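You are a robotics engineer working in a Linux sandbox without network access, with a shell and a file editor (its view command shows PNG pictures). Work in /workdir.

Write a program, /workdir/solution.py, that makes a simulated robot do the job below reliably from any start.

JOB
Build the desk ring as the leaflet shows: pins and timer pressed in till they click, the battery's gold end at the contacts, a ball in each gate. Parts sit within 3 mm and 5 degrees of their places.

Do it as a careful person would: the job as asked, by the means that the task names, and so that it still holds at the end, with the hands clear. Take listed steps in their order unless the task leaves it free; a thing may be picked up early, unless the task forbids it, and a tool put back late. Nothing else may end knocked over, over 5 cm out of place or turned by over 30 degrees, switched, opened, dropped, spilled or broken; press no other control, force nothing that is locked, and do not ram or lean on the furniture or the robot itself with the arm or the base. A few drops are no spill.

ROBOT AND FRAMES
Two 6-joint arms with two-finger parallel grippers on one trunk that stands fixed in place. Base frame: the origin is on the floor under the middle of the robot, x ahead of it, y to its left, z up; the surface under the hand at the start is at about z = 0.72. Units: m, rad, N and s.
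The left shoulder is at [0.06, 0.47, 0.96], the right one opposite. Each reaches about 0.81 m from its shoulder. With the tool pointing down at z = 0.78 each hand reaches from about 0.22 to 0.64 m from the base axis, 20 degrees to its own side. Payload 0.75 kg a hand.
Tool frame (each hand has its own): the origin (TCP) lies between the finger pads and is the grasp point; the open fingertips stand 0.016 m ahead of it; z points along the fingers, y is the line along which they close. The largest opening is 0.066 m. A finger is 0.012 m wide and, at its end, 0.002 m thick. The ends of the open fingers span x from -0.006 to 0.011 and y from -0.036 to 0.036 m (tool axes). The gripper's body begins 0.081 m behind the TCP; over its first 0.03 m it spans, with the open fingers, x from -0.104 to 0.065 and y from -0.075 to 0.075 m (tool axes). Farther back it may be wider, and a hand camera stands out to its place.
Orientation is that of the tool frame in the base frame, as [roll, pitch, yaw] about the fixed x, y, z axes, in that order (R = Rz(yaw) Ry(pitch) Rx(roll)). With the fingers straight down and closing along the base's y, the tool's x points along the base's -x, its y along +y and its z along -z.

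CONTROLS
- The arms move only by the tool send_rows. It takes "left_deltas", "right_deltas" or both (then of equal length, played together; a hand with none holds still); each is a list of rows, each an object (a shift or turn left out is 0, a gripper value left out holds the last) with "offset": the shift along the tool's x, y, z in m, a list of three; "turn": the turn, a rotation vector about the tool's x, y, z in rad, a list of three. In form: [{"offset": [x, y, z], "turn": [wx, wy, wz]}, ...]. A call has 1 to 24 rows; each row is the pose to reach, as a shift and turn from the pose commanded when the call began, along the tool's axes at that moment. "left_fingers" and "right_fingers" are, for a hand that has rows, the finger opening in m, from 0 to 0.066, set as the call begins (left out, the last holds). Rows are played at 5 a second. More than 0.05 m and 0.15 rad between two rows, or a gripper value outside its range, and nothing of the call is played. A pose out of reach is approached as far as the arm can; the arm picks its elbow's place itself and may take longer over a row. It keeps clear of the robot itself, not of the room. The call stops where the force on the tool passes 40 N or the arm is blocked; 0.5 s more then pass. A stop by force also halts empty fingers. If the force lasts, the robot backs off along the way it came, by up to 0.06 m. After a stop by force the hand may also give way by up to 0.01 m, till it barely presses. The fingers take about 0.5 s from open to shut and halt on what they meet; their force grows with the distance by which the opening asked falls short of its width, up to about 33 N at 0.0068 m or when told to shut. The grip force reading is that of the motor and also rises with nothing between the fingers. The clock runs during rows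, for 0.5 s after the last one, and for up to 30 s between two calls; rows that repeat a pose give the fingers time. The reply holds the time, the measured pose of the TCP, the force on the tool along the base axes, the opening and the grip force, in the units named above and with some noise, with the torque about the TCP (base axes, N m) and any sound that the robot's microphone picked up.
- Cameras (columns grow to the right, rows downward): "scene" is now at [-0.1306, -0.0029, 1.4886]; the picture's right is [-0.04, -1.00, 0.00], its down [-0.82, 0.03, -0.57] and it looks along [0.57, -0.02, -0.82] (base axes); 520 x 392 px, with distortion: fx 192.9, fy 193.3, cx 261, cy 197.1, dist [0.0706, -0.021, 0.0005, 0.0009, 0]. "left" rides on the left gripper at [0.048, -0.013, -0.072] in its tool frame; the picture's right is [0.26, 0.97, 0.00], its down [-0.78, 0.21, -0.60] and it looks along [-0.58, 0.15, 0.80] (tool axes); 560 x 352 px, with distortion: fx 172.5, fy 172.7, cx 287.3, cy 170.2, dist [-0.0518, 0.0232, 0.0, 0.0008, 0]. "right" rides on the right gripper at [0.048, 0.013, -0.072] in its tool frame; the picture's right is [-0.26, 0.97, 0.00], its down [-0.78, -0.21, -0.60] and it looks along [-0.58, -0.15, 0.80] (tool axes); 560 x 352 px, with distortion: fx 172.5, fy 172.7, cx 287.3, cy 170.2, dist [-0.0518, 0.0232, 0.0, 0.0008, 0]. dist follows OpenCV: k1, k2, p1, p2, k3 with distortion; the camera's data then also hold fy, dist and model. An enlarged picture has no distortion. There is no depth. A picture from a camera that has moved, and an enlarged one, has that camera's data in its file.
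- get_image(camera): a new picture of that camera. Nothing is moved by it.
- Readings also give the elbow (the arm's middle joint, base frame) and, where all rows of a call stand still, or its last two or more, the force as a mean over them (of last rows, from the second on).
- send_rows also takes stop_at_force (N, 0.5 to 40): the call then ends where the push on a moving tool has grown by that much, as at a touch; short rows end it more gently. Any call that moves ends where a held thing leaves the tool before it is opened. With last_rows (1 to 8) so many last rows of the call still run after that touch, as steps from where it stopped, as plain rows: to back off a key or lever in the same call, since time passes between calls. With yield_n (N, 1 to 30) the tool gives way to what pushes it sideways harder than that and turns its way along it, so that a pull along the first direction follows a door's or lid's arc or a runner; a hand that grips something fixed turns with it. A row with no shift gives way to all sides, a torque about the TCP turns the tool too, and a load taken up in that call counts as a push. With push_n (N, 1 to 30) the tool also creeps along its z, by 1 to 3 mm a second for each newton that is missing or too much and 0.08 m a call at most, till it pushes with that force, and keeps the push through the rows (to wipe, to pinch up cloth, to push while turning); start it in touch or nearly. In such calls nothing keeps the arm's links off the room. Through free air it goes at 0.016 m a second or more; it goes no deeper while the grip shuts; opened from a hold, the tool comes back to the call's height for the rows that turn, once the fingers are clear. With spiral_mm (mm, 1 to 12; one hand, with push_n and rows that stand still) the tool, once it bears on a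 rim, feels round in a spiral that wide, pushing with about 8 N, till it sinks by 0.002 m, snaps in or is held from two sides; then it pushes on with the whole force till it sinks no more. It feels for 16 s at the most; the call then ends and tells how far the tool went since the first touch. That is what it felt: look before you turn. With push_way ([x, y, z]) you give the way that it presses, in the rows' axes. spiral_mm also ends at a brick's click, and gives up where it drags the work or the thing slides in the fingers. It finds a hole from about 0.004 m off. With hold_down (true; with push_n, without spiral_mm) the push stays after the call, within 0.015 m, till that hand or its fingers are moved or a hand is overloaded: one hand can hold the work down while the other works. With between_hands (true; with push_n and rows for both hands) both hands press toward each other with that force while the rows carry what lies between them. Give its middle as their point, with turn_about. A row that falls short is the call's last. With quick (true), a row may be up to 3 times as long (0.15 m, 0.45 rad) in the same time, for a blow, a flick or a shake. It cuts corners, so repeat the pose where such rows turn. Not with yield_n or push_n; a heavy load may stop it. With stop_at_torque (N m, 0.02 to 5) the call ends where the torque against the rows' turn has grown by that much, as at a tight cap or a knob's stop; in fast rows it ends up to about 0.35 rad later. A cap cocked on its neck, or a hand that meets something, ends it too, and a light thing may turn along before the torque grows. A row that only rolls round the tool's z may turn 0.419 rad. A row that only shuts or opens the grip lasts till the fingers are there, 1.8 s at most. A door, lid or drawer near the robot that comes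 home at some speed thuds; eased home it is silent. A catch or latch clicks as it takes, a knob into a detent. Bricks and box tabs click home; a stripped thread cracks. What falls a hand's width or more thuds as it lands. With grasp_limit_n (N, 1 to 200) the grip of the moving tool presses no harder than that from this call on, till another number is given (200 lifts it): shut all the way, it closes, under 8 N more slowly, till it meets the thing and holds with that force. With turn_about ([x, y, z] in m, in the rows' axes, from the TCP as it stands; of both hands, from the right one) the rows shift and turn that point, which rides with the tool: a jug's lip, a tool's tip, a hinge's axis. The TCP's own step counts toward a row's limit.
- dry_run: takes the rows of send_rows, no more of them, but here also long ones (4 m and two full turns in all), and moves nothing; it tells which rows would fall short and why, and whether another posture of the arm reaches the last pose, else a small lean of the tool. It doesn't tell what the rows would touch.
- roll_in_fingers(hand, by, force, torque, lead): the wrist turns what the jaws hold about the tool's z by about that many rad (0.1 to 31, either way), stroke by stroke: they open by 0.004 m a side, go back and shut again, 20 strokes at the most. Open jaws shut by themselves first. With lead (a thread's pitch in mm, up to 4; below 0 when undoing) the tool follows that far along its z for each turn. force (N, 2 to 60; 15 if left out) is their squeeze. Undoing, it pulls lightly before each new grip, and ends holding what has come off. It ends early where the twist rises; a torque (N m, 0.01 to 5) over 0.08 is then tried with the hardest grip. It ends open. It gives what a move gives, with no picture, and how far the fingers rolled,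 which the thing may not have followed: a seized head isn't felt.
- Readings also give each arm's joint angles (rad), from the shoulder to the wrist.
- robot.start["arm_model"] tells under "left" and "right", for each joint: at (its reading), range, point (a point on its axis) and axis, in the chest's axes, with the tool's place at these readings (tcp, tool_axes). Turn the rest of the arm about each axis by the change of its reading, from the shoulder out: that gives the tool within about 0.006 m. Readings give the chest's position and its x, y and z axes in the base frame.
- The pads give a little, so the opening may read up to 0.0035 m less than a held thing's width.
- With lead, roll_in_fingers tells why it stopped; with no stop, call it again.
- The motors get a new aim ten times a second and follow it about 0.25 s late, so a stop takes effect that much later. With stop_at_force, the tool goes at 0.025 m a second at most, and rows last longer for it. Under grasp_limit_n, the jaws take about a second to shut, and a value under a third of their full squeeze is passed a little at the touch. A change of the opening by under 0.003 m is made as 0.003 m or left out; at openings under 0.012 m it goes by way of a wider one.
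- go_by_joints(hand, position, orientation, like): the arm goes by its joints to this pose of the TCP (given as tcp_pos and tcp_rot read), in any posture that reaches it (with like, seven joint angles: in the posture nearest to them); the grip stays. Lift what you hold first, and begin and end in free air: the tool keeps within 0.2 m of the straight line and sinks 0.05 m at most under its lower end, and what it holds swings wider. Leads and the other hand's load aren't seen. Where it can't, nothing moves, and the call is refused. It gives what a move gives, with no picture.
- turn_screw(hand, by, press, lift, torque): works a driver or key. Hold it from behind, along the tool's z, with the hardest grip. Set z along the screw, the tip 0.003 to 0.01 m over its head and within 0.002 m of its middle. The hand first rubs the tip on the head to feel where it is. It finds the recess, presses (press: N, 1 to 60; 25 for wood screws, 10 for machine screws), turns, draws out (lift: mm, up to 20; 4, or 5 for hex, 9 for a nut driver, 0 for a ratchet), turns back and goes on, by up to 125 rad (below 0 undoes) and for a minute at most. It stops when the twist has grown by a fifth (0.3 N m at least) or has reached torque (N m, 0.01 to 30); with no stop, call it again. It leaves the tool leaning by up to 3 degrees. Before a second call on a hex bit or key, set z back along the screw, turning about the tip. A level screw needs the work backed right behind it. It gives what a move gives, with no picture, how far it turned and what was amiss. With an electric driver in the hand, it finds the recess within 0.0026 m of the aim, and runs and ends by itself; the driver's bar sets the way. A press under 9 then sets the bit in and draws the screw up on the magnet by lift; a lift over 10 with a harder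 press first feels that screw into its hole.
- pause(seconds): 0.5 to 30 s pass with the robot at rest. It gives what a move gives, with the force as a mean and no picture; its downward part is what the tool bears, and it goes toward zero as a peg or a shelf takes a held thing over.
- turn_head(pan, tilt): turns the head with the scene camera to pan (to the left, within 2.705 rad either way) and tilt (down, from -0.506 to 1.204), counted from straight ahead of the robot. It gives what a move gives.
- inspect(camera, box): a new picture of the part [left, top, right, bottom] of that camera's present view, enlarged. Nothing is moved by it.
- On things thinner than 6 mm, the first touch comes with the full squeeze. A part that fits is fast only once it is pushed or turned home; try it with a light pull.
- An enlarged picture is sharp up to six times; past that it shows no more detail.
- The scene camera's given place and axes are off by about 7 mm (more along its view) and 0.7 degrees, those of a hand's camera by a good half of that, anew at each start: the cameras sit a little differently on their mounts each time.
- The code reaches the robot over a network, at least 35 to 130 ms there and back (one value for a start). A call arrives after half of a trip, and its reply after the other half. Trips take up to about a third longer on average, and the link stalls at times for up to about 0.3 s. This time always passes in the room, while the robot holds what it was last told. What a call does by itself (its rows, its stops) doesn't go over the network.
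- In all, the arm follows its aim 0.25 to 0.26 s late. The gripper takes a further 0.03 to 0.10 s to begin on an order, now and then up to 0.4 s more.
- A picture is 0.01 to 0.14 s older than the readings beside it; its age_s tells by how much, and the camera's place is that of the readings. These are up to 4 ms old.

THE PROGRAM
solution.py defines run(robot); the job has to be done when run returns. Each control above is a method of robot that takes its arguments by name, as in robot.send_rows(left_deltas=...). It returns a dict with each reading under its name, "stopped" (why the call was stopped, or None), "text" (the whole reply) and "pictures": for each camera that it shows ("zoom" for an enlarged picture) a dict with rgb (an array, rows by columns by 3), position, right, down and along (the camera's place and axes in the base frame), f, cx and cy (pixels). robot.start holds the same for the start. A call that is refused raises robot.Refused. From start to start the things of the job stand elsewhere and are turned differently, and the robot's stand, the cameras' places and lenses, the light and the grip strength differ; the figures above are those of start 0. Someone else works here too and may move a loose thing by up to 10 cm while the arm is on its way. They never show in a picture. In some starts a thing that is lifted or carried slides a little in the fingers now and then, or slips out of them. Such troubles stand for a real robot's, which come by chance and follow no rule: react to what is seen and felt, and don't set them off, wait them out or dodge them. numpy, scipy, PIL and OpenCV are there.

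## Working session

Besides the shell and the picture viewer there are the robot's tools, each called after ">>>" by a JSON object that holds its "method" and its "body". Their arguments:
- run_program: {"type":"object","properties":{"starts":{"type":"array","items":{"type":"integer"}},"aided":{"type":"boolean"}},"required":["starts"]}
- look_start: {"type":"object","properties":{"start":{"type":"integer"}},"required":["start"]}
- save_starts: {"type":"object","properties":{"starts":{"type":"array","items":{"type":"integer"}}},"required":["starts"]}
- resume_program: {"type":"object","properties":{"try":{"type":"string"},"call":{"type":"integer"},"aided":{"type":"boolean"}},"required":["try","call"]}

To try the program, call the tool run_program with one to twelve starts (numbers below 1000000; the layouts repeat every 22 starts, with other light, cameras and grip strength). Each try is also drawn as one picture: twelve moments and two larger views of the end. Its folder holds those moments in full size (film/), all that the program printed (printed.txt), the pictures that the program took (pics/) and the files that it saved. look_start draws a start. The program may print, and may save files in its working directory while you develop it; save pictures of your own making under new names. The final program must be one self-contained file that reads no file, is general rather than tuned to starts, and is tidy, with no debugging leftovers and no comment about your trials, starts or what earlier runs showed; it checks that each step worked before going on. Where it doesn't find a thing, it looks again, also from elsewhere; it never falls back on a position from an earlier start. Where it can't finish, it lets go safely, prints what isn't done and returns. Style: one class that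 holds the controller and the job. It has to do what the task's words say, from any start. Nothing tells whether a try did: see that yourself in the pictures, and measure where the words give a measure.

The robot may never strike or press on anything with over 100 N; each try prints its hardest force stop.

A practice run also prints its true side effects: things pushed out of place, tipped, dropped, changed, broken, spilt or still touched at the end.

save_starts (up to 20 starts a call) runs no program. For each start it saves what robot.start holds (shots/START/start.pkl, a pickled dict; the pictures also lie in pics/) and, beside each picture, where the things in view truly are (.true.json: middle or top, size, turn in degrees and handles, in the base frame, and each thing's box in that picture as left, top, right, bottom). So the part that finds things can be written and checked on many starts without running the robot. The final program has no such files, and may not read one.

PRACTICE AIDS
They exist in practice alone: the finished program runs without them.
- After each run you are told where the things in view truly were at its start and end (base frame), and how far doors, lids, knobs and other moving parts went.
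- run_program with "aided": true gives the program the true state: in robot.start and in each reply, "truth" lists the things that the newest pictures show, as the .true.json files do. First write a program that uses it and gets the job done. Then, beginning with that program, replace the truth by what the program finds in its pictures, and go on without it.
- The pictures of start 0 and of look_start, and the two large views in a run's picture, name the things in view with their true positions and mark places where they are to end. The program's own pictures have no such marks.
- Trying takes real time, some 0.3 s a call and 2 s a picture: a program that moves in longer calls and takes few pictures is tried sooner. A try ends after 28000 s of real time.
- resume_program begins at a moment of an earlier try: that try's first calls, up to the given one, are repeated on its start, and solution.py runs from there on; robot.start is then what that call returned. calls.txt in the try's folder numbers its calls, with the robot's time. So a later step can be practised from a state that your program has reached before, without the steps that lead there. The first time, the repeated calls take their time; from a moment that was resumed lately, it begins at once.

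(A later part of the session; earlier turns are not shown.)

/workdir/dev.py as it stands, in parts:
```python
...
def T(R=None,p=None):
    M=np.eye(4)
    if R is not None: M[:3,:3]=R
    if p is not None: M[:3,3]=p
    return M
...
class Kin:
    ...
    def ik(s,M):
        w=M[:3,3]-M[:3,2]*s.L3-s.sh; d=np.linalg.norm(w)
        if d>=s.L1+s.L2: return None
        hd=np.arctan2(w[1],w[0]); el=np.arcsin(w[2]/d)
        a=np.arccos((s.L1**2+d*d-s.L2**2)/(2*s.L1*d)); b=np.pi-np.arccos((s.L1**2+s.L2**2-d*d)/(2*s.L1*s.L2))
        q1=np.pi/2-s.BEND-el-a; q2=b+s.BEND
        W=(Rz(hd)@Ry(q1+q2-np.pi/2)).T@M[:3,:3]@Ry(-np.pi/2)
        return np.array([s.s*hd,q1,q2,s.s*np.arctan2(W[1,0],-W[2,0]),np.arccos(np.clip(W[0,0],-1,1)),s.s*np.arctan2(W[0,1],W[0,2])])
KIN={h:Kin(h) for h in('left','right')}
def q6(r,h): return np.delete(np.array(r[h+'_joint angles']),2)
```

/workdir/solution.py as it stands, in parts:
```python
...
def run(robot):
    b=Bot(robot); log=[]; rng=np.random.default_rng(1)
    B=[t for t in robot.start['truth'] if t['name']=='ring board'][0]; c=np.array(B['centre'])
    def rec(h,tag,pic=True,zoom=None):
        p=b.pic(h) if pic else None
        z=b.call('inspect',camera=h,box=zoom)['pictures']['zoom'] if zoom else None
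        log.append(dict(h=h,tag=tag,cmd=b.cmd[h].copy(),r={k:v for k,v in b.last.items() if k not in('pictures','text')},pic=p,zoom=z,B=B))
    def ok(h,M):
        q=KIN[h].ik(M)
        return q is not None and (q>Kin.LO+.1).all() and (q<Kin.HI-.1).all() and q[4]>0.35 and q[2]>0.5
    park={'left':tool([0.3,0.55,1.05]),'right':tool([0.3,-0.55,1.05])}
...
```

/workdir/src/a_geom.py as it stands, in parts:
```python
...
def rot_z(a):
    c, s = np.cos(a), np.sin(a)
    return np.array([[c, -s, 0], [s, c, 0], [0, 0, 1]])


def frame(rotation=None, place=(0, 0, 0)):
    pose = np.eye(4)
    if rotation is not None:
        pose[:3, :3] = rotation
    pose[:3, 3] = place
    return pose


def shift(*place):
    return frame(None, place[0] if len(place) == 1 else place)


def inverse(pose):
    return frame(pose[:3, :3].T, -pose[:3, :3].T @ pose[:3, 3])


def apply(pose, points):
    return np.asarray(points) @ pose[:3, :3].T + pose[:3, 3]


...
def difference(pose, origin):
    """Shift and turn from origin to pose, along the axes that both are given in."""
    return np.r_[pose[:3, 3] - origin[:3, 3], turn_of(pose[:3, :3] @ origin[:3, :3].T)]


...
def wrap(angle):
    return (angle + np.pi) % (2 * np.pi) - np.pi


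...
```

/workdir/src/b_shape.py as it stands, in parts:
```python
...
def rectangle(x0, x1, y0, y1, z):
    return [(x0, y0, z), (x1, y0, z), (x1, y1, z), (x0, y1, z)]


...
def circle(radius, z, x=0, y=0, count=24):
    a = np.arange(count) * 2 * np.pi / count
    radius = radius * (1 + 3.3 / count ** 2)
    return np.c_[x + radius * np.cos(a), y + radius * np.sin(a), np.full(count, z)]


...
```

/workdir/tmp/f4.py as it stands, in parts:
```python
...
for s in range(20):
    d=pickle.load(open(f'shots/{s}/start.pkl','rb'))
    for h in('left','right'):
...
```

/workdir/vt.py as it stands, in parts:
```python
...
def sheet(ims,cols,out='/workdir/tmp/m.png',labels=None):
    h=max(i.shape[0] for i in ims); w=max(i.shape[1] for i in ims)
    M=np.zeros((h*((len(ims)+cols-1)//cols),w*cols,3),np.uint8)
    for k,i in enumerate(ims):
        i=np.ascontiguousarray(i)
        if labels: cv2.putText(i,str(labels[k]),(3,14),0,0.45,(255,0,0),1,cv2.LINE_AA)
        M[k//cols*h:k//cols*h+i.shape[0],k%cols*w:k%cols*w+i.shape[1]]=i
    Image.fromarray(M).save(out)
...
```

View /workdir/tmp/m.png

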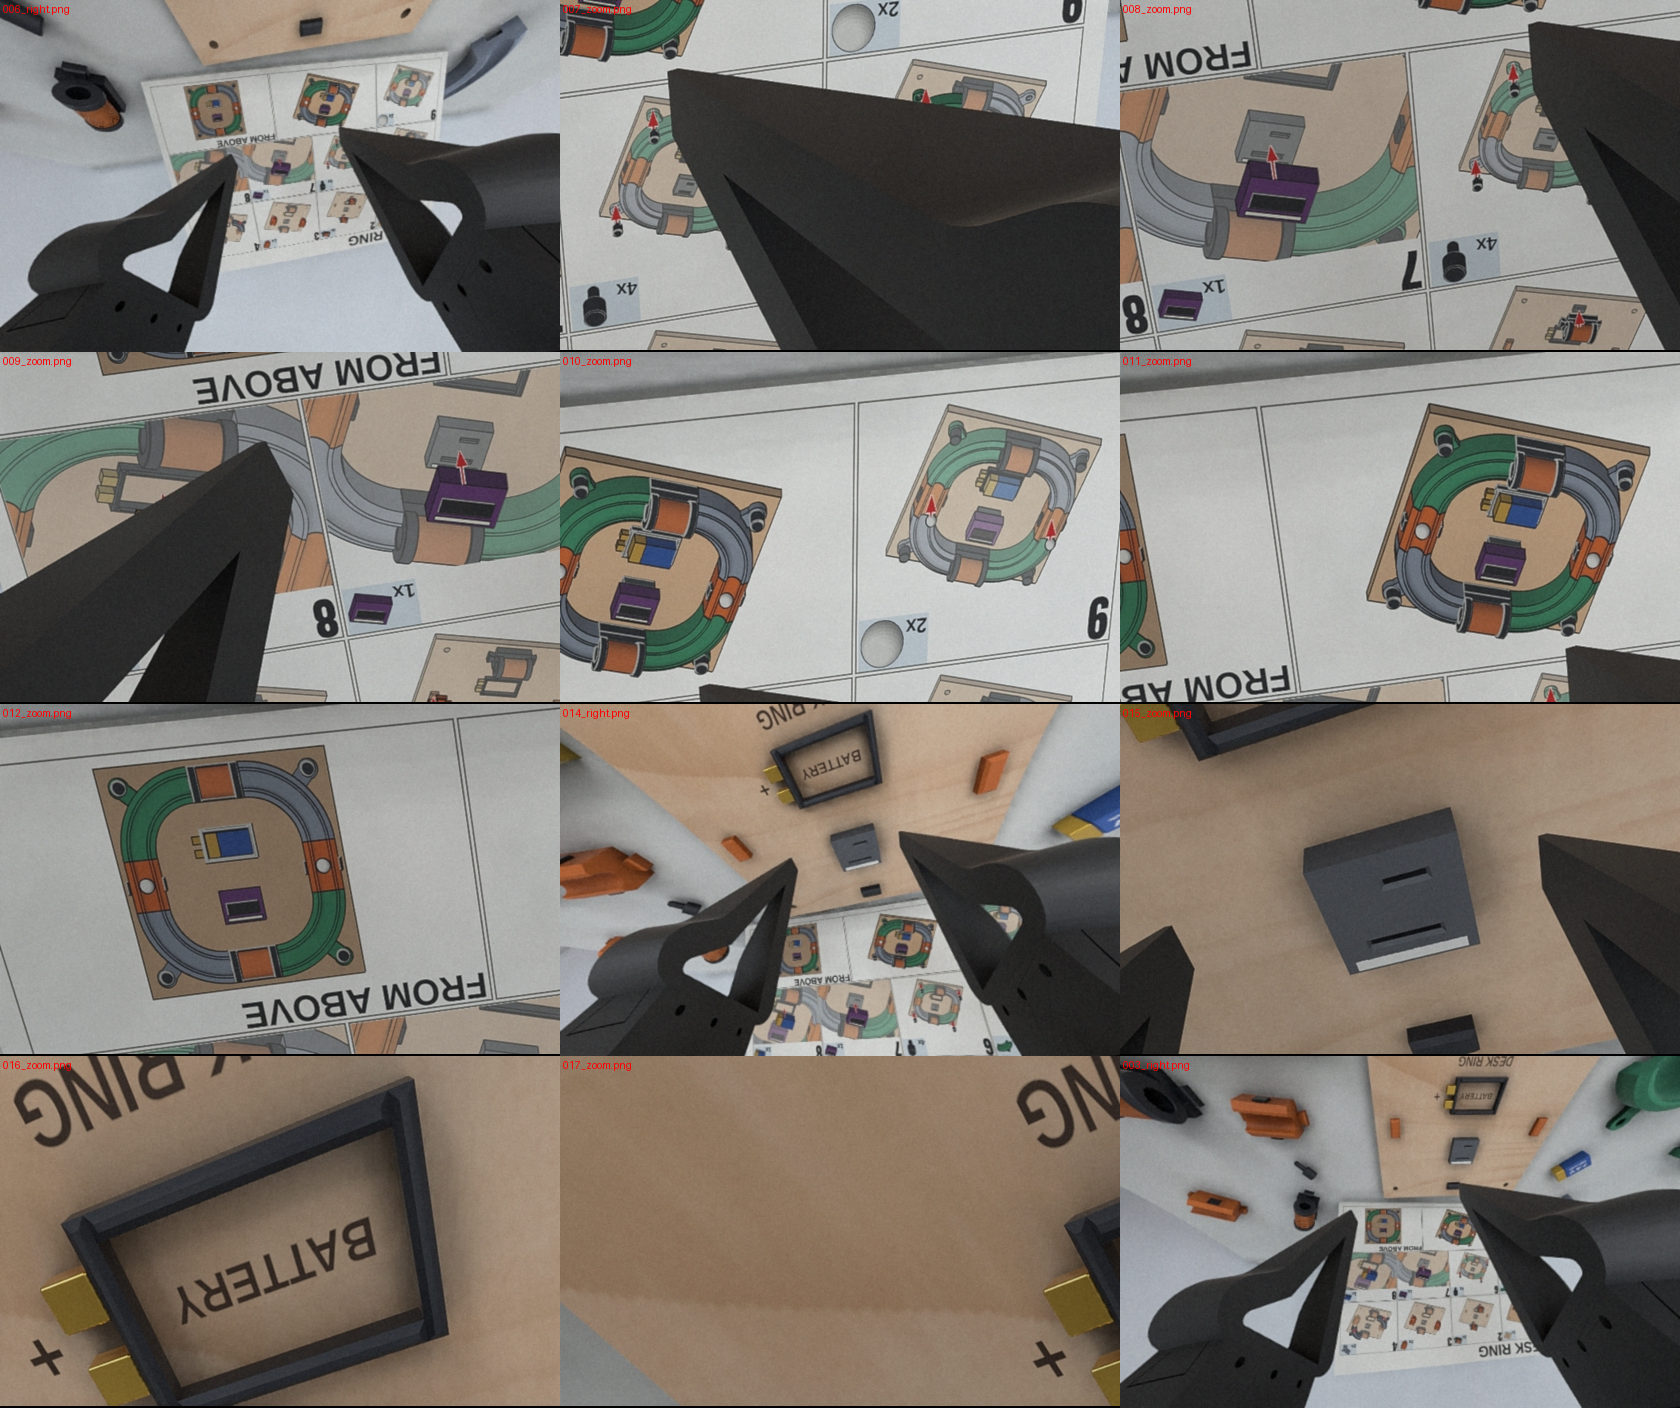

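```bash
cd /workdir; cat > tmp/f5.py <<'EOF'
exec(open('/workdir/vt.py').read())
from dev import KIN,q6
P,D=pickle.load(open('tmp/bdata.pkl','rb'))
for s in (7,14,16):
  for h in('right','left'):
    print(s,h)
    for d in D:
        if d['s']!=s or d['h']!=h: continue
        Ht=d['X0']@inverse(d['X'])@d['H']  # true grip frame
        e=difference(Ht,d['H']); q=q6(d['r'],h)
        qt=KIN[h].ik(Ht@shift(-0.0037,0,0)); qr=KIN[h].ik(d['H']); qc=KIN[h].ik(d['cmd'])
        el=np.r_[d['H'][:3,:3].T@e[:3]*1e3,d['H'][:3,:3].T@e[3:]/DEG]
        print(d['tag'][0],f"{d['q']:.2f}",'q',np.round(q,2),'e',np.round(e[:3]*1e3,1),np.round(e[3:]/DEG,1),'dq',np.round(wrap(qt-qr)*1e3).astype(int) if qt is not None else None, ('F',d['r'][h+'_contact_force'],np.round(wrap(qr-qc)*1e3).astype(int)) if d['tag']=='press' else '')
EOF
python3 tmp/f5.py | cut -c1-200 | sed 's/  */ /g' | head -170
```

```text
7 right
b 0.81 q [ 0.86 0.87 0.76 -0.02 1.59 -0.27] e [-1.9 -1.5 -2.4] [1. 0.1 1.2] dq [ -1 -6 20 10 -26 -22] 
b 0.78 q [ 0.86 0.89 0.98 -0.04 1.31 -1.17] e [ 1.1 -2.4 -3. ] [ 0.9 -0.1 1.1] dq [ -1 -6 22 9 -29 -22] 
b 0.89 q [ 0.78 1.01 0.65 -0.04 1.5 1.62] e [-3. 3.7 -2.3] [ 1.2 -0.2 1.1] dq [ -3 -22 51 12 -47 -22] 
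b 0.79 q [ 0.92 0.89 1.04 0.11 1.15 -0.75] e [ 0. -2.8 -2.1] [ 0.9 -0.2 0.9] dq [ -2 -5 16 10 -23 -23] 
b 0.80 q [ 1.16 1. 0.63 -0.48 1.65 1.81] e [-3.5 2.7 -6.1] [0.7 0.9 1.5] dq [ -3 -21 49 16 -44 -12] 
b 0.79 q [ 0.82 0.87 1.05 0.09 1.28 -1.69] e [ 2.5 -1.3 -2.5] [ 1. -0.4 0.9] dq [ -1 -9 24 8 -32 -22] 
b 0.82 q [ 0.89 0.74 1.06 0.01 1.36 -0.55] e [-0.8 -1.9 -2.1] [0.8 0. 1. ] dq [ -1 -2 11 10 -19 -20] 
b 0.90 q [ 0.74 0.94 0.75 -0.02 1.47 1.83] e [-2. 4. -2.1] [ 1.3 -0.3 1.1] dq [ -3 -19 43 13 -44 -24] 
b 0.85 q [ 0.99 0.96 0.8 -0.38 1.06 0.91] e [-4.1 -0.6 -4.7] [0.4 0.1 1.5] dq [ -3 -12 33 11 -35 -22] 
b 0.77 q [ 0.65 0.76 1.32 0.67 1.01 -1.56] e [ 3.1 -3.8 -2.7] [ 0.7 -1.2 -0. ] dq [ -3 -7 18 11 -27 -27] 
b 0.73 q [ 0.84 0.42 1.7 0.22 0.78 -0.62] e [-0.4 -3.6 -2.3] [ 0.7 -0.7 0.5] dq [ -2 -4 15 9 -24 -22] 
b 0.77 q [ 1. 0.86 0.97 -0. 1.29 -2.89] e [ 2. 3.3 -2.3] [ 1.2 -0.2 1.1] dq [ -1 -13 34 9 -40 -22] 
b 0.89 q [0.71 0.58 1.52 0.24 0.93 2.17] e [ 0.7 3. -0.4] [ 1.2 -0.9 0.5] dq [ -5 -9 25 17 -36 -30] 
b 0.81 q [ 0.95 0.87 0.99 -0.09 1.38 2.3 ] e [-1.5 4.3 -3.1] [1.3 0.1 1.1] dq [ -3 -13 32 12 -39 -22] 
p 0.81 q [ 0.91 0.69 1.47 -0.06 0.85 0.34] e [-3.1 -1.7 -2.5] [0.9 0.1 0.8] dq [ -5 -2 12 17 -22 -27] ('F', [0.7, 0.6, 1.4], array([3, 3, 2, 1, 4, 1]))
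p 0.76 q [ 0.91 0.73 1.47 -0.06 0.81 0.35] e [-3.2 -2. -2.6] [ 0.9 -0. 0.7] dq [ -4 -3 15 15 -26 -25] ('F', [0.9, 0.9, 1.5], array([3, 3, 1, 1, 3, 0]))
p 0.73 q [ 0.91 0.76 1.47 -0.06 0.78 0.35] e [-3. -2.2 -2.4] [ 0.8 -0. 0.8] dq [ -5 -2 14 15 -24 -27] ('F', [-0.5, 0.6, 1.3], array([3, 5, 0, 2, 5, 1]))
p 0.72 q [ 0.91 0.77 1.47 -0.07 0.76 0.35] e [-3.3 -2.4 -2.5] [ 0.9 -0.1 0.8] dq [ -4 -3 16 15 -27 -26] ('F', [-5.1, -5.9, 17.2], array([ 2, -20, 2, 1, 14, 1]))
p 0.72 q [ 0.91 0.77 1.47 -0.07 0.73 0.36] e [-3.3 -2.3 -2.1] [ 0.7 -0.1 0.7] dq [ -4 -3 15 13 -23 -24] ('F', [-9.6, -9.9, 27.9], array([ 2, -49, 3, -1, 15, 2]))
p 0.75 q [ 0.91 0.78 1.46 -0.07 0.71 0.36] e [-3. -2.6 -2.3] [ 0.8 -0.1 0.7] dq [ -5 -3 16 14 -25 -24] ('F', [0.1, 0.1, 4.0], array([0, 0, 0, 0, 0, 0]))
p 0.76 q [ 0.91 0.79 1.44 -0.08 0.67 0.36] e [-3.1 -2.4 -2.1] [ 0.7 -0.1 0.7] dq [ -4 -3 14 16 -22 -26] ('F', [2.0, 2.4, 2.0], array([0, 0, 0, 0, 0, 0]))
p 0.75 q [ 0.91 0.79 1.44 -0.08 0.67 0.35] e [-2.9 -2.3 -2.5] [ 0.6 -0.1 0.7] dq [ -4 -1 11 13 -19 -23] ('F', [4.0, 3.4, 20.8], array([ 1, -69, -10, -4, -20, -8]))
p 0.73 q [ 0.91 0.78 1.46 -0.07 0.73 0.35] e [-3. -1.7 -2.2] [ 0.8 -0.1 0.7] dq [ -3 -2 11 14 -22 -24] ('F', [4.6, 6.2, 7.7], array([ 0, -11, -11, -2, -12, -5]))
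p 0.74 q [ 0.91 0.77 1.46 -0.06 0.77 0.35] e [-2.7 -1.4 -2.3] [0.8 0. 0.8] dq [ -4 0 8 16 -20 -28] ('F', [3.9, 4.9, 0.0], array([ 1, 15, -6, -1, -5, -1]))
p 0.63 q [ 0.91 0.75 1.47 -0.06 0.8 0.35] e [-2. 0. -1.1] [-0.4 0.8 0.9] dq [ -2 15 -28 13 27 -28] ('F', [3.4, 3.1, -2.3], array([ 1, 25, -3, 0, -2, 1]))
p 0.79 q [ 0.91 0.71 1.47 -0.06 0.84 0.34] e [-2.8 -1.4 -2.2] [0.9 0. 0.8] dq [ -4 -1 10 15 -22 -25] ('F', [1.8, 3.3, -2.1], array([ 0, 25, 4, 1, -6, 0]))
7 left
b 0.73 q [ 1.04 0.64 1.24 -0.24 1.18 1.2 ] e [-7.9 -3.8 -3.3] [-2.1 1.7 -3.3] dq [ -8 -15 30 50 -48 -73] 
b 0.60 q [ 0.94 0.72 1.31 -0.45 0.92 1.23] e [-3.9 -0.9 -4.7] [-1.5 2.1 -3.2] dq [-20 -9 18 67 -43 -98] 
b 0.79 q [ 0.88 0.49 1.66 0.28 0.51 -0.48] e [1.1 3.4 1.5] [-1.4 -1.7 -1.1] dq [ -6 -13 24 38 -41 -66] 
b 0.75 q [ 0.56 1. 0.62 0.46 1.7 -1.88] e [ 2.2 -0.3 0.5] [-4.8 -1.7 -2.2] dq [ -11 -55 110 43 -85 -106] 
b 0.76 q [0.97 1.03 0.7 0.06 1.4 1.96] e [-4.9 -6.4 -0.2] [-3.6 0.7 -3.1] dq [ -9 -40 84 51 -83 -81] 
b 0.74 q [ 1.03 0.62 1.48 -0.28 0.83 0.8 ] e [-6.8 -0.4 -2.4] [-1.5 1. -2.7] dq [ -7 -11 24 48 -40 -73] 
b 0.76 q [ 0.69 0.52 1.55 0.17 0.73 -0.39] e [-1. 2.5 1.5] [-1.8 -1.5 -1.8] dq [ -9 -17 29 45 -44 -76] 
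b 0.81 q [0.82 0.65 1.29 0.14 1.11 2.25] e [-1.6 -7.1 1.5] [-3.3 -0.6 -2.4] dq [ -8 -21 42 47 -60 -78] 
b 0.79 q [ 0.89 0.91 0.84 -0.03 1.44 2.24] e [-4.1 -6.9 -1.7] [-3.6 0.8 -3.4] dq [ -9 -35 73 49 -77 -77] 
b 0.77 q [0.67 0.76 1.05 0.23 1.22 2.15] e [-0.7 -5.9 3. ] [-3.7 -1.4 -2.4] dq [-11 -32 63 55 -72 -88] 
b 0.75 q [ 0.85 1.05 0.54 0.03 1.5 -0.31] e [-4.4 0.8 -0.9] [-3.1 0.4 -3.7] dq [ -9 -56 114 48 -90 -80] 
b 0.77 q [ 0.85 1.03 0.69 -0.02 1.41 0.24] e [-5.7 -0.5 -2.3] [-3.1 1. -3.1] dq [-11 -33 73 52 -69 -75] 
b 0.52 q [ 1. 0.93 0.96 -0.39 1.14 1.25] e [-3.6 -1.4 -4.4] [-1.7 2.5 -3.3] dq [-19 -12 24 63 -43 -88] 
b 0.77 q [ 0.92 0.95 0.77 0. 1.43 -0.55] e [-3.3 0.1 -1.3] [-3. 1. -3.5] dq [ -8 -27 56 48 -58 -78] 
p 0.80 q [ 0.91 0.69 1.46 -0.06 0.86 0.34] e [-4.9 -0.4 -1.1] [-2.4 0.5 -2.2] dq [ -9 -11 27 51 -44 -76] ('F', [0.9, -0.3, 1.3], array([ 1, 6, -4, -1, 7, -1]))
p 0.74 q [ 0.91 0.73 1.47 -0.06 0.81 0.35] e [-4.6 -1.2 -0.4] [-1.3 0.2 -2.2] dq [ -2 -4 9 30 -22 -58] ('F', [0.1, -0.4, 0.8], array([ 1, 6, -1, -3, 6, 1]))
p 0.60 q [ 0.91 0.76 1.47 -0.07 0.78 0.35] e [-3.1 -2. 2.9] [-0.4 2.8 -2.2] dq [-13 13 -44 68 54 -94] ('F', [0.2, -0.6, 0.9], array([ 2, 4, 1, -5, 4, 5]))
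p 0.73 q [ 0.91 0.77 1.47 -0.07 0.75 0.36] e [-4.5 0.4 -1.2] [-2.3 0.3 -2.1] dq [ -9 -11 29 51 -48 -76] ('F', [-3.9, 6.4, 17.9], array([ 1, -19, 3, -4, 9, 5]))
p 0.72 q [ 0.91 0.77 1.47 -0.07 0.73 0.36] e [-4.6 0.5 -1. ] [-2.2 0.2 -2.1] dq [ -9 -12 29 50 -48 -76] ('F', [-8.8, 10.5, 28.0], array([ 1, -47, 2, -5, 13, 6]))
p 0.71 q [ 0.91 0.78 1.46 -0.08 0.7 0.36] e [-4. 0.8 -0.8] [-2.1 0.1 -2.1] dq [ -9 -12 28 50 -47 -78] ('F', [-0.2, -1.0, 2.9], array([0, 0, 0, 0, 0, 0]))
p 0.72 q [ 0.91 0.79 1.44 -0.08 0.67 0.36] e [-3.6 1. -0.6] [-1.9 -0.1 -2.1] dq [ -9 -12 29 48 -47 -76] ('F', [-0.4, -1.6, 3.2], array([0, 0, 0, 0, 0, 0]))
p 0.74 q [ 0.91 0.79 1.44 -0.08 0.68 0.35] e [-3.9 0.5 -0.9] [-2. 0. -2.] dq [ -9 -11 27 50 -46 -75] ('F', [1.4, -2.1, 17.9], array([ 0, -65, -14, -8, -15, -4]))
p 0.72 q [ 0.91 0.78 1.45 -0.07 0.74 0.35] e [-4.1 0. -1. ] [-2.2 0.2 -2.2] dq [ -9 -10 26 50 -46 -78] ('F', [4.2, -4.5, 6.9], array([ 0, -9, -14, -6, -9, -2]))
p 0.72 q [ 0.91 0.77 1.47 -0.07 0.77 0.35] e [-4.1 -0.1 -1.1] [-2.3 0.4 -2.2] dq [-10 -9 24 52 -44 -80] ('F', [1.9, -3.8, -0.2], array([ 1, 14, -3, -5, -5, 2]))
p 0.60 q [ 0.91 0.75 1.47 -0.07 0.8 0.35] e [-2.3 -3.3 3.9] [-0. 3.2 -2.1] dq [-14 21 -65 69 75 -94] ('F', [2.9, -2.7, -2.6], array([ 0, 22, 0, -3, -2, 1]))
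p 0.72 q [ 0.91 0.71 1.47 -0.06 0.84 0.35] e [-4.7 -2.5 -0.1] [-0.8 0.2 -2.2] dq [ 2 1 -3 20 -9 -49] ('F', [1.8, -1.8, -2.0], array([ 0, 22, 6, -3, -6, 2]))
14 right
b 0.67 q [ 0.82 1.06 0.56 -0.18 1.51 1.44] e [ 2.1 12.8 1.6] [-3. 0.9 3.2] dq None 
b 0.76 q [ 0.86 1.02 0.8 -0.04 1.39 -1.17] e [ 0.1 1.3 -0.7] [-0.7 -2.3 5.2] dq [ 23 -11 25 -44 -35 -56] 
b 0.76 q [ 0.92 0.96 0.9 0.1 1.22 -0.75] e [-2.4 0.4 -2.1] [-0.4 -2.9 5.1] dq [ 22 -8 21 -41 -33 -58] 
b 0.78 q [ 0.82 0.95 0.91 0.09 1.34 -1.68] e [ 1.3 1.4 -2.6] [-0.4 -2.7 5.2] dq [ 21 -10 26 -42 -38 -59] 
b 0.79 q [ 0.89 0.82 0.92 0.01 1.42 -0.55] e [-1.6 0.2 -1.1] [-0.6 -2.3 4.9] dq [ 21 -5 13 -40 -25 -58] 
b 0.40 q [ 0.99 1.08 0.58 -0.36 1.16 0.84] e [3.3 5.1 2.8] [-1.2 1.9 0.8] dq None 
b 0.75 q [ 0.66 0.82 1.2 0.64 1.05 -1.52] e [-3.3 -1.3 -7.3] [-0.7 -4.1 4.4] dq [ 21 -8 21 -39 -34 -66] 
b 0.56 q [ 0.84 0.47 1.61 0.21 0.81 -0.61] e [ 6.3 -2.5 -0.4] [0.4 0.8 5.5] dq [ -26 27 -48 48 51 -140] 
b 0.72 q [ 0.99 0.94 0.81 -0.01 1.36 -2.9 ] e [-0.1 7. -1.1] [-0.2 -2.8 5. ] dq [ 22 -15 35 -42 -45 -57] 
b 0.83 q [0.71 0.62 1.43 0.23 0.97 2.18] e [-1.8 5.7 -1.9] [-0.5 -3.1 5.3] dq [ 17 -7 21 -32 -38 -70] 
b 0.42 q [ 0.94 0.95 0.83 -0.09 1.46 2.28] e [ 4.4 7.8 -2.8] [-0.8 2.5 3.2] dq [ -10 83 -153 20 101 -78] 
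b 0.75 q [ 0.93 0.92 0.76 -0. 1.51 2.9 ] e [-0.9 6.9 -1.5] [-0. -2.6 4.8] dq [ 20 -22 47 -40 -52 -57] 
b 0.86 q [ 0.81 1.02 0.55 -0.11 1.52 0.99] e [-5.2 5.1 -0.5] [-1.1 -2.2 4.7] dq [ 20 -19 41 -38 -42 -56] 
b 0.77 q [ 0.75 0.74 1.29 0.18 0.87 -0.55] e [-3.8 0.6 -2.2] [-1.3 -3.1 5.3] dq [ 20 -3 10 -42 -24 -58] 
p 0.66 q [ 0.9 0.74 1.37 -0.06 0.9 0.34] e [-1.8 4.6 2.7] [-1.4 0.9 5.9] dq [ 3 27 -68 15 65 -111] ('F', [0.8, 0.7, 0.5], array([-2, 2, 4, -1, 1, 0]))
p 0.37 q [ 0.9 0.78 1.37 -0.06 0.86 0.34] e [-3.4 3.1 -6. ] [-1.9 8.1 3. ] dq [ -29 92 -168 117 190 -143] ('F', [0.1, 0.0, 0.5], array([-1, 6, 1, -3, 6, 2]))
p 0.45 q [ 0.9 0.81 1.38 -0.06 0.83 0.34] e [-3.3 3.3 -7.2] [-1.2 4.4 6. ] dq [ -15 61 -104 79 105 -166] ('F', [-0.2, 0.4, 1.0], array([-1, 7, 2, -1, 3, -1]))
p 0.43 q [ 0.9 0.82 1.38 -0.06 0.8 0.34] e [-3.9 3.4 -6.8] [-0.8 4.4 6. ] dq [ -16 55 -95 89 96 -174] ('F', [-4.7, -6.1, 16.4], array([ -1, -19, 6, -2, 7, -2]))
p 0.36 q [ 0.9 0.82 1.37 -0.07 0.78 0.34] e [-7.6 1.8 -5.7] [-0.9 5.3 3. ] dq [ -14 49 -87 96 107 -124] ('F', [-9.5, -12.1, 27.0], array([ -1, -47, 5, -1, 15, -5]))
p 0.77 q [ 0.9 0.83 1.36 -0.07 0.76 0.34] e [-6.4 3.4 -1.1] [-0.6 -2.5 6. ] dq [ 20 -4 15 -36 -33 -63] ('F', [2.2, 1.8, 3.0], array([0, 0, 0, 0, 0, 0]))
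p 0.74 q [ 0.9 0.83 1.35 -0.07 0.73 0.34] e [-6.7 3.8 -1. ] [-0.8 -2.5 5.9] dq [ 20 -3 11 -36 -28 -62] ('F', [-0.5, -0.3, 3.7], array([0, 0, 0, 0, 0, 0]))
p 0.75 q [ 0.9 0.84 1.35 -0.06 0.73 0.35] e [-7.1 4. -1.1] [-0.7 -2.6 5.9] dq [ 21 -3 12 -37 -30 -60] ('F', [0.0, 1.9, 18.4], array([ -3, -64, -12, 4, -10, 0]))
p 0.33 q [ 0.9 0.83 1.35 -0.06 0.79 0.35] e [-8.4 1.4 -6.3] [-0.4 6. 2.3] dq [ -20 49 -85 115 106 -126] ('F', [4.6, 5.3, 7.3], array([ -2, -5, -21, -1, -1, 6]))
p 0.44 q [ 0.9 0.82 1.36 -0.06 0.83 0.35] e [-3.5 3.3 -7. ] [-0.6 4.7 6. ] dq [ -18 58 -98 92 98 -177] ('F', [3.5, 3.7, 0.3], array([ -2, 18, -11, -2, 3, 5]))
p 0.36 q [ 0.9 0.8 1.37 -0.06 0.86 0.34] e [-4.8 2.9 -5.2] [-1.5 6.7 3.1] dq [ -22 74 -136 102 155 -132] ('F', [2.3, 3.0, -3.2], array([-2, 28, -6, 0, 6, 0]))
p 0.65 q [ 0.9 0.76 1.37 -0.06 0.9 0.34] e [-2.2 5.3 2.1] [-1.5 0.4 5.8] dq [ 8 27 -65 1 59 -97] ('F', [1.3, 0.2, -3.0], array([-1, 27, -1, -2, 4, 3]))
14 left
b 0.81 q [ 1.01 0.62 1.28 -0.24 1.16 1.18] e [-3.7 -1.9 -0.9] [-0.8 0.3 3.3] dq [ -1 6 -12 8 9 53] 
b 0.86 q [ 0.91 0.71 1.33 -0.45 0.9 1.2 ] e [-3.4 -1.5 -2. ] [-1.3 0.2 3. ] dq [ 1 5 -9 5 6 53] 
b 0.83 q [ 0.84 0.48 1.66 0.31 0.52 -0.52] e [-2.6 0.6 -2.7] [-0.6 1.9 2.5] dq [ 2 7 -10 7 11 51] 
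b 0.75 q [ 0.53 1.02 0.59 0.46 1.72 -1.91] e [ 0.5 2. -2.7] [1.5 1.1 2.5] dq [ 3 -2 7 -3 1 53] 
b 0.75 q [0.95 1.03 0.74 0.06 1.38 1.92] e [-2.9 -4.1 -0.2] [-0. 0.2 3.2] dq [ 1 -1 3 4 -3 56] 
b 0.76 q [ 1. 0.6 1.51 -0.27 0.8 0.76] e [-3.7 -0.4 -1.7] [-1. 0.7 3. ] dq [ 0 5 -9 11 6 47] 
b 0.79 q [ 0.65 0.52 1.55 0.18 0.74 -0.43] e [-3.7 1.6 -2.7] [-0.4 1.3 2.8] dq [ 3 4 -3 0 6 57] 
b 0.82 q [0.78 0.64 1.31 0.14 1.1 2.2 ] e [-1.2 -4.7 -0.3] [0. 0.6 3. ] dq [ 2 2 0 3 0 55] 
b 0.80 q [ 0.86 0.89 0.88 -0.03 1.42 2.22] e [-1.6 -4.3 -0.6] [-0. -0.1 3.2] dq [ 2 -1 2 1 -2 58] 
b 0.77 q [0.64 0.77 1.04 0.23 1.23 2.12] e [-1.3 -4.4 -0.1] [0.3 0.8 3.1] dq [ 3 0 3 -1 -1 58] 
b 0.80 q [ 0.82 1.02 0.6 0.03 1.46 -0.34] e [-2.8 2.5 -0.8] [0.1 0.6 3.2] dq [ 1 10 -17 3 14 57] 
b 0.80 q [ 0.82 1.02 0.72 -0.01 1.39 0.21] e [-4. 1.1 -0.7] [-0. 0.5 3.2] dq [ 0 9 -16 6 13 55] 
b 0.78 q [ 0.96 0.91 1. -0.39 1.11 1.23] e [-3.9 -1.4 -1.5] [-1.2 0.1 3.1] dq [ 0 4 -8 8 5 53] 
b 0.81 q [ 1.05 1.05 0.58 -0.26 1.62 1.89] e [-3. -3.5 -1. ] [-0.7 -0.4 3.3] dq [ 0 2 -4 5 3 58] 
p 0.85 q [ 0.87 0.68 1.48 -0.05 0.84 0.3 ] e [-4. -0.2 -1.4] [-0.2 0.8 3.1] dq [ 2 9 -14 8 13 52] ('F', [1.5, -0.9, 1.9], array([-1, 5, -1, 5, 6, -8]))
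p 0.75 q [ 0.87 0.72 1.49 -0.05 0.8 0.3 ] e [-4.2 -0.6 -1.2] [0.3 0.6 3.1] dq [ 6 11 -21 -3 23 61] ('F', [0.0, -1.4, 1.8], array([-1, 5, -1, 6, 7, -8]))
p 0.74 q [ 0.87 0.75 1.49 -0.05 0.77 0.3 ] e [-4.1 -1.2 -1. ] [0.7 0.8 3.1] dq [ 7 16 -32 -5 37 63] ('F', [0.1, -0.9, 1.3], array([-1, 1, 2, 3, 7, -6]))
p 0.72 q [ 0.87 0.76 1.49 -0.06 0.75 0.31] e [-4.3 -0.8 -0.9] [0.5 0.9 3.1] dq [ 6 13 -28 -1 33 59] ('F', [-6.8, 8.1, 19.0], array([ -1, -19, 3, 4, 20, -5]))
p 0.71 q [ 0.87 0.77 1.48 -0.06 0.73 0.31] e [-4.3 -0.3 -1.4] [-0.3 1. 2.9] dq [ 1 8 -15 14 16 43] ('F', [-9.5, 11.5, 30.1], array([ -1, -47, 1, 3, 22, -5]))
p 0.70 q [ 0.87 0.77 1.48 -0.06 0.73 0.32] e [-4. -0.7 -1.3] [0.4 0.9 3. ] dq [ 5 13 -27 0 31 56] ('F', [-0.9, -0.4, 0.1], array([0, 0, 0, 0, 0, 0]))
p 0.73 q [ 0.87 0.77 1.47 -0.07 0.67 0.32] e [-4.3 -0.3 -1.9] [-0.2 1. 3. ] dq [ 3 9 -16 7 18 52] ('F', [-0.3, 0.5, 4.0], array([0, 0, 0, 0, 0, 0]))
p 0.74 q [ 0.87 0.78 1.47 -0.07 0.68 0.32] e [-4.6 -0.5 -1.7] [-0.4 0.9 3. ] dq [ 4 7 -13 7 14 51] ('F', [-2.9, 4.1, 26.5], array([ -1, -72, -5, -6, -2, 1]))
p 0.73 q [ 0.87 0.77 1.47 -0.06 0.73 0.31] e [-3.7 -1.2 -1.1] [0.3 0.9 3. ] dq [ 5 14 -30 2 32 55] ('F', [3.3, -4.0, 6.3], array([ -1, -10, -13, -1, -3, -5]))
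p 0.72 q [ 0.87 0.77 1.48 -0.06 0.76 0.31] e [-3.5 -1.4 -0.8] [0.6 0.9 3. ] dq [ 5 17 -35 0 39 56] ('F', [3.2, -3.8, 0.6], array([ 0, 18, -10, -1, 1, -1]))
p 0.72 q [ 0.87 0.74 1.48 -0.06 0.8 0.31] e [-3.7 -1.7 -0.5] [0.9 0.7 3.1] dq [ 8 18 -37 -8 42 66] ('F', [2.6, -4.1, -2.9], array([ 0, 27, -5, 0, 2, 0]))
p 0.83 q [ 0.87 0.71 1.48 -0.05 0.84 0.31] e [-3.3 -0.3 -1.2] [-0.2 0.8 3.1] dq [ 0 10 -17 10 15 48] ('F', [0.3, 0.2, -3.0], array([ 1, 30, 0, 0, 3, 3]))
16 right
b 0.81 q [ 0.82 0.86 0.78 0.01 1.49 -0.6 ] e [ 0.4 -5. -2.4] [-0.9 -0.2 -0.9] dq [ 2 11 -12 -13 11 18] 
b 0.83 q [ 0.6 0.87 1.03 0.62 1.16 -1.52] e [ 0.1 -3.6 -5.4] [-1. 0.5 -0.3] dq [ 3 8 -9 -16 8 22] 
b 0.73 q [ 0.76 0.53 1.53 0.23 0.87 -0.7 ] e [-0.5 -4.2 -4. ] [-0.9 0.3 -0.4] dq [ 2 10 -9 -15 10 19] 
b 0.82 q [0.64 0.66 1.31 0.23 1.04 2.13] e [ 0.2 2.4 -2.1] [-0.5 -0.1 -0.6] dq [ 2 3 3 -11 -5 16] 
b 0.80 q [ 0.88 1.04 0.66 -0.1 1.53 2.22] e [ 0.2 2.1 -2.7] [-0.6 -0.5 -0.9] dq [ 1 5 -1 -12 1 19] 
b 0.83 q [ 0.87 1.03 0.55 -0. 1.62 2.84] e [ 2. 1.6 -2.3] [-0.5 -0.7 -1. ] dq [ 2 -10 26 -14 -17 20] 
b 0.77 q [ 0.68 0.82 1.16 0.2 0.94 -0.61] e [-1.2 -3.9 -3.8] [-0.9 0.3 -0.6] dq [ 3 11 -15 -15 14 22] 
b 0.75 q [ 0.77 0.87 0.95 -0.05 1.24 0.48] e [-2.7 -2.2 -2.8] [-0.7 -0.1 -0.8] dq [ 1 9 -8 -11 8 18] 
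b 0.81 q [ 0.65 0.66 1.36 0.59 0.93 -1.31] e [-0.5 -3.6 -5.2] [-1. 0.6 -0.2] dq [ 3 10 -12 -19 12 24] 
b 0.80 q [0.79 0.93 0.78 0.12 1.42 1.81] e [-1.3 1.7 -2.3] [-0.7 -0.2 -0.8] dq [ 2 2 4 -12 -3 18] 
b 0.82 q [ 0.9 0.99 0.65 -0.02 1.55 2.43] e [ 0.9 2. -2.5] [-0.5 -0.6 -0.9] dq [ 1 -2 11 -13 -8 19] 
b 0.78 q [ 0.89 0.72 1.23 -0.09 0.97 0.33] e [-1.9 -2.8 -3.3] [-0.7 0.2 -0.7] dq [ 0 12 -14 -8 15 15] 
b 0.83 q [ 0.81 0.82 0.99 -0.01 1.35 1.73] e [-1.3 1.8 -2.5] [-0.7 -0.3 -0.8] dq [ 1 6 -3 -12 2 18] 
b 0.82 q [ 0.94 1.12 0.62 -0.48 1.14 1.1 ] e [-1.7 -0.5 -3.3] [ 0. -0.2 -0.8] dq [ -1 12 -17 -5 9 12] 
p 0.78 q [ 0.83 0.79 1.27 -0.04 0.94 0.25] e [-2. -3.2 -2.7] [-0.6 0.2 -0.6] dq [ -1 10 -11 -7 12 13] ('F', [0.6, 0.5, 0.6], array([ 2, 6, 2, 5, 2, -5]))
p 0.78 q [ 0.83 0.83 1.28 -0.04 0.9 0.25] e [-2. -3.2 -3.2] [-0.6 0.2 -0.6] dq [ -1 11 -12 -7 11 13] ('F', [-0.9, -0.4, 1.7], array([ 2, 6, 6, 5, -3, -5]))
p 0.73 q [ 0.83 0.86 1.28 -0.04 0.87 0.25] e [-2.1 -3.2 -3.1] [-0.7 0.2 -0.6] dq [ 0 11 -13 -9 14 14] ('F', [0.0, 0.8, 1.1], array([ 1, 6, 4, 6, 1, -6]))
p 0.68 q [ 0.83 0.86 1.28 -0.04 0.85 0.25] e [-2.2 -2.8 -2.4] [-0.8 0.5 -0.5] dq [ 0 13 -20 -5 23 10] ('F', [-5.7, -5.7, 15.9], array([ 1, -22, 7, 7, 9, -8]))
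p 0.72 q [ 0.83 0.86 1.28 -0.04 0.83 0.26] e [-2.5 -3.1 -3. ] [-0.5 0.3 -0.5] dq [ -1 9 -11 -5 12 10] ('F', [-10.3, -9.9, 27.4], array([ 1, -49, 7, 5, 11, -3]))
p 0.74 q [ 0.83 0.87 1.26 -0.05 0.81 0.26] e [-2.5 -2.6 -3.1] [-0.7 0.3 -0.5] dq [ 1 12 -17 -9 18 14] ('F', [-1.0, -0.6, 2.6], array([0, 0, 0, 0, 0, 0]))
p 0.74 q [ 0.83 0.88 1.24 -0.05 0.78 0.27] e [-2.5 -3. -3.2] [-0.6 0.3 -0.6] dq [ 0 10 -13 -8 15 14] ('F', [-2.1, -1.8, 0.9], array([0, 0, 0, 0, 0, 0]))
p 0.74 q [ 0.83 0.88 1.25 -0.05 0.78 0.26] e [-2.6 -3. -3.1] [-0.6 0.2 -0.5] dq [ 1 9 -11 -8 14 13] ('F', [2.7, 3.2, 20.4], array([ 2, -61, -19, -6, -15, 1]))
p 0.74 q [ 0.83 0.87 1.26 -0.05 0.83 0.26] e [-1.8 -2.4 -3.2] [-0.7 0.1 -0.6] dq [ 1 13 -18 -11 16 16] ('F', [4.1, 4.8, 6.0], array([ 1, -10, -15, -2, -11, 6]))
p 0.73 q [ 0.83 0.86 1.27 -0.05 0.86 0.26] e [-1.5 -2.3 -3. ] [-0.8 0.2 -0.6] dq [ 0 15 -22 -9 20 15] ('F', [3.3, 4.2, 0.6], array([ 1, 12, -4, -4, -9, 9]))
p 0.74 q [ 0.83 0.84 1.28 -0.05 0.89 0.26] e [-1.5 -2.3 -3.2] [-0.6 0.2 -0.6] dq [ 0 14 -19 -8 16 14] ('F', [3.0, 2.5, -2.1], array([ 1, 22, 5, -4, -9, 8]))
p 0.79 q [ 0.83 0.81 1.28 -0.04 0.93 0.26] e [-1.5 -2.4 -3.2] [-0.5 0.1 -0.6] dq [ 0 13 -15 -7 11 14] ('F', [0.5, 0.2, -2.2], array([ 1, 26, 7, -4, -5, 8]))
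16 left
b 0.76 q [ 0.96 0.75 1.06 -0.22 1.24 1.1 ] e [-6.1 -3.1 -3.3] [-2. 0.3 2.4] dq [ 0 -9 24 18 -33 45] 
b 0.80 q [ 0.87 0.84 1.08 -0.41 1. 1.1 ] e [-5.9 -1.9 -3.8] [-2.6 0.2 2.2] dq [ -2 -13 31 15 -38 48] 
b 0.81 q [ 0.8 0.59 1.48 0.32 0.61 -0.56] e [-1.5 2.6 -1.8] [-1.5 0.6 3. ] dq [ 1 -8 21 11 -34 45] 
b 0.79 q [ 0.95 0.66 1.35 -0.23 0.86 0.66] e [-5.4 -0.9 -3.1] [-2. 0.6 2.5] dq [ 0 -4 16 16 -27 44] 
b 0.80 q [ 0.62 0.65 1.34 0.18 0.83 -0.44] e [-2.5 1.9 -1.1] [-1.6 0.2 3. ] dq [ -1 -11 25 15 -34 42] 
b 0.82 q [0.75 0.78 1.05 0.14 1.22 2.19] e [-1.4 -5.4 -0.6] [-1.5 -0.3 3. ] dq [ 0 -19 43 15 -51 41] 
b 0.80 q [ 0.66 0.59 1.67 0.49 0.41 -0.74] e [-0.4 4.3 -1.8] [-1.4 0.3 3.3] dq [ -1 -6 19 18 -34 39] 
b 0.82 q [0.62 0.94 0.66 0.23 1.41 2.13] e [-1.2 -4.7 0.5] [-1.5 -0.2 2.9] dq [ -1 -41 85 16 -71 32] 
b 0.76 q [ 0.92 1.05 0.65 -0.35 1.26 1.12] e [-5.5 -2.2 -3.9] [-2.4 0.2 2. ] dq [ -2 -24 54 16 -50 49] 
b 0.79 q [ 0.89 0.84 1.16 -0.05 0.99 -2.9 ] e [ 1. -3.8 -0.8] [-1.8 -0.1 2.8] dq [ 2 -13 33 9 -44 50] 
b 0.80 q [ 0.83 0.99 0.6 0.09 1.31 -0.36] e [-3.1 1.2 -2. ] [-1.6 0.5 2.6] dq [ -1 -24 54 16 -48 40] 
b 0.80 q [ 0.82 0.75 1.26 -0.06 0.87 0.18] e [-4.2 0.4 -1.8] [-1.9 0.4 2.9] dq [ -1 -8 22 16 -32 46] 
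b 0.78 q [ 0.96 0.64 1.37 -0.21 0.72 0.42] e [-5. 0.2 -2.6] [-2.2 0.8 2.4] dq [ 0 -6 19 13 -31 48] 
b 0.83 q [0.76 0.69 1.16 0.08 1.22 2.32] e [-1.4 -6.2 -1.2] [-1.5 -0.2 2.9] dq [ 1 -14 33 14 -43 45] 
p 0.86 q [ 0.83 0.79 1.27 -0.04 0.94 0.24] e [-4.2 0.3 -2.2] [-1.7 0.2 2.9] dq [ -2 -7 21 17 -33 42] ('F', [2.2, -1.0, 1.5], array([-2, 7, -5, 4, 7, -7]))
p 0.75 q [ 0.83 0.82 1.28 -0.04 0.9 0.25] e [-4.4 -0.8 -2. ] [-0.5 -0. 2.9] dq [ 6 3 -1 -3 -8 59] ('F', [0.1, -1.1, 1.5], array([-1, 3, 2, 0, 3, -4]))
p 0.72 q [ 0.83 0.86 1.28 -0.04 0.87 0.25] e [-4.1 0. -1.8] [-1.1 0.1 2.9] dq [ 2 -2 10 7 -19 50] ('F', [0.7, -0.7, 1.3], array([-1, 6, 1, 3, 4, -6]))
p 0.64 q [ 0.83 0.86 1.28 -0.04 0.85 0.25] e [-4.5 -0.2 -2.6] [ 0.2 -0.8 2.9] dq [ 13 4 1 -30 -8 81] ('F', [-5.5, 6.8, 17.3], array([ 0, -19, 3, -1, 13, -2]))
p 0.75 q [ 0.83 0.86 1.27 -0.05 0.83 0.25] e [-4.4 0.5 -2.1] [-1.7 0.3 2.9] dq [ -2 -6 21 19 -32 40] ('F', [-10.2, 11.2, 27.4], array([ -1, -47, 3, -1, 15, -3]))
p 0.77 q [ 0.83 0.87 1.26 -0.05 0.81 0.26] e [-4.1 0.6 -2.1] [-1.8 0.3 3. ] dq [ -2 -6 21 18 -33 42] ('F', [-0.1, 0.4, 2.9], array([0, 0, 0, 0, 0, 0]))
p 0.57 q [ 0.83 0.88 1.25 -0.05 0.77 0.26] e [-4.9 0.5 -3.7] [-0.3 -0.8 2.6] dq [ 12 -1 15 -33 -24 78] ('F', [2.3, -2.2, 3.0], array([0, 0, 0, 0, 0, 0]))
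p 0.58 q [ 0.83 0.88 1.25 -0.05 0.78 0.26] e [-5. -0. -4.] [-0.4 -0.9 2.6] dq [ 12 0 16 -32 -28 78] ('F', [0.9, -1.8, 16.9], array([ 0, -65, -12, -5, -11, -4]))
p 0.75 q [ 0.83 0.87 1.26 -0.05 0.84 0.26] e [-3.7 -0.3 -2.2] [-1.8 0.2 2.9] dq [ -2 -4 16 20 -32 40] ('F', [6.0, -5.6, 5.9], array([ 0, -9, -17, -6, -2, -1]))
p 0.64 q [ 0.83 0.87 1.26 -0.05 0.87 0.26] e [-3.9 -1.4 -2.5] [ 0.3 -0.9 2.8] dq [ 14 8 -8 -32 -3 81] ('F', [4.1, -5.6, -0.1], array([ 0, 17, -13, -3, 4, 0]))
p 0.75 q [ 0.83 0.85 1.27 -0.05 0.9 0.26] e [-4. -1. -1.6] [-0.9 -0.1 2.9] dq [ 4 1 3 2 -14 55] ('F', [3.3, -3.7, -2.9], array([ 0, 30, -11, -4, 6, 2]))
p 0.80 q [ 0.83 0.81 1.27 -0.04 0.94 0.26] e [-3.5 -0.5 -1.9] [-1.7 0.2 2.9] dq [ -2 -4 14 19 -30 40] ('F', [3.8, -3.3, -1.7], array([ 0, 26, -2, -4, 2, 5]))
```

```bash
cd /workdir; cat > tmp/lay.py <<'EOF'
exec(open('/workdir/vt.py').read())
ims=[]
col={'ring board':(220,180,130),'coil block':(60,60,60),'gate block':(240,120,30),'grey ring curve':(140,150,170),'green ring curve':(20,150,70),'ring pin':(0,0,0),'lap timer':(130,30,150),'battery pack':(30,60,220),'runner ball':(255,0,0),'pin holder':(230,200,0)}
for s in range(22):
    if not os.path.exists(f'shots/{s}'): continue
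    T={}
    for f in glob.glob(f'shots/{s}/pics/*.true.json'):
        j=json.load(open(f)); j=j if isinstance(j,list) else j['things']
        for t in j: T[(t['name'],tuple(np.round(t['centre'],3)))]=t
    im=np.full((250,440,3),255,np.uint8); sc=340
    px=lambda p: np.c_[220-np.array(p)[...,1].ravel()*sc,245-(np.array(p)[...,0].ravel()-0.12)*sc]
    for t in sorted(T.values(),key=lambda t:-t['size'][0]*t['size'][1]):
        if t['name'] not in col: print(t['name']); continue
        c=apply(frame(rot_z(t['yaw']*DEG),t['centre']),np.array(rectangle(-.5,.5,-.5,.5,0))*t['size'])
        cv2.fillPoly(im,[(px(c)*16).astype(int)],col[t['name']],cv2.LINE_AA,4)
    for y in(.47,-.47):
        for r,c in((.6,(0,160,0)),(.7,(200,0,0))): cv2.circle(im,tuple(px([[.06,y]])[0].astype(int).tolist()),int(r*sc),c,1)
    cv2.line(im,(0,int(px([[.185,0]])[0,1])),(440,int(px([[.185,0]])[0,1])),(0,0,0))
    cv2.rectangle(im,(0,0),(439,249),(0,0,0))
    b=[t for t in T.values() if t['name']=='ring board'][0]
    cv2.putText(im,f"{s}: {b['centre'][0]:.3f} {b['centre'][1]:.3f} {b['yaw']:.0f} n={len(T)}",(3,14),0,.45,(0,0,200),1,cv2.LINE_AA)
    ims.append(im)
sheet(ims,4)
EOF
python3 tmp/lay.py
```

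```text
(no output)
```

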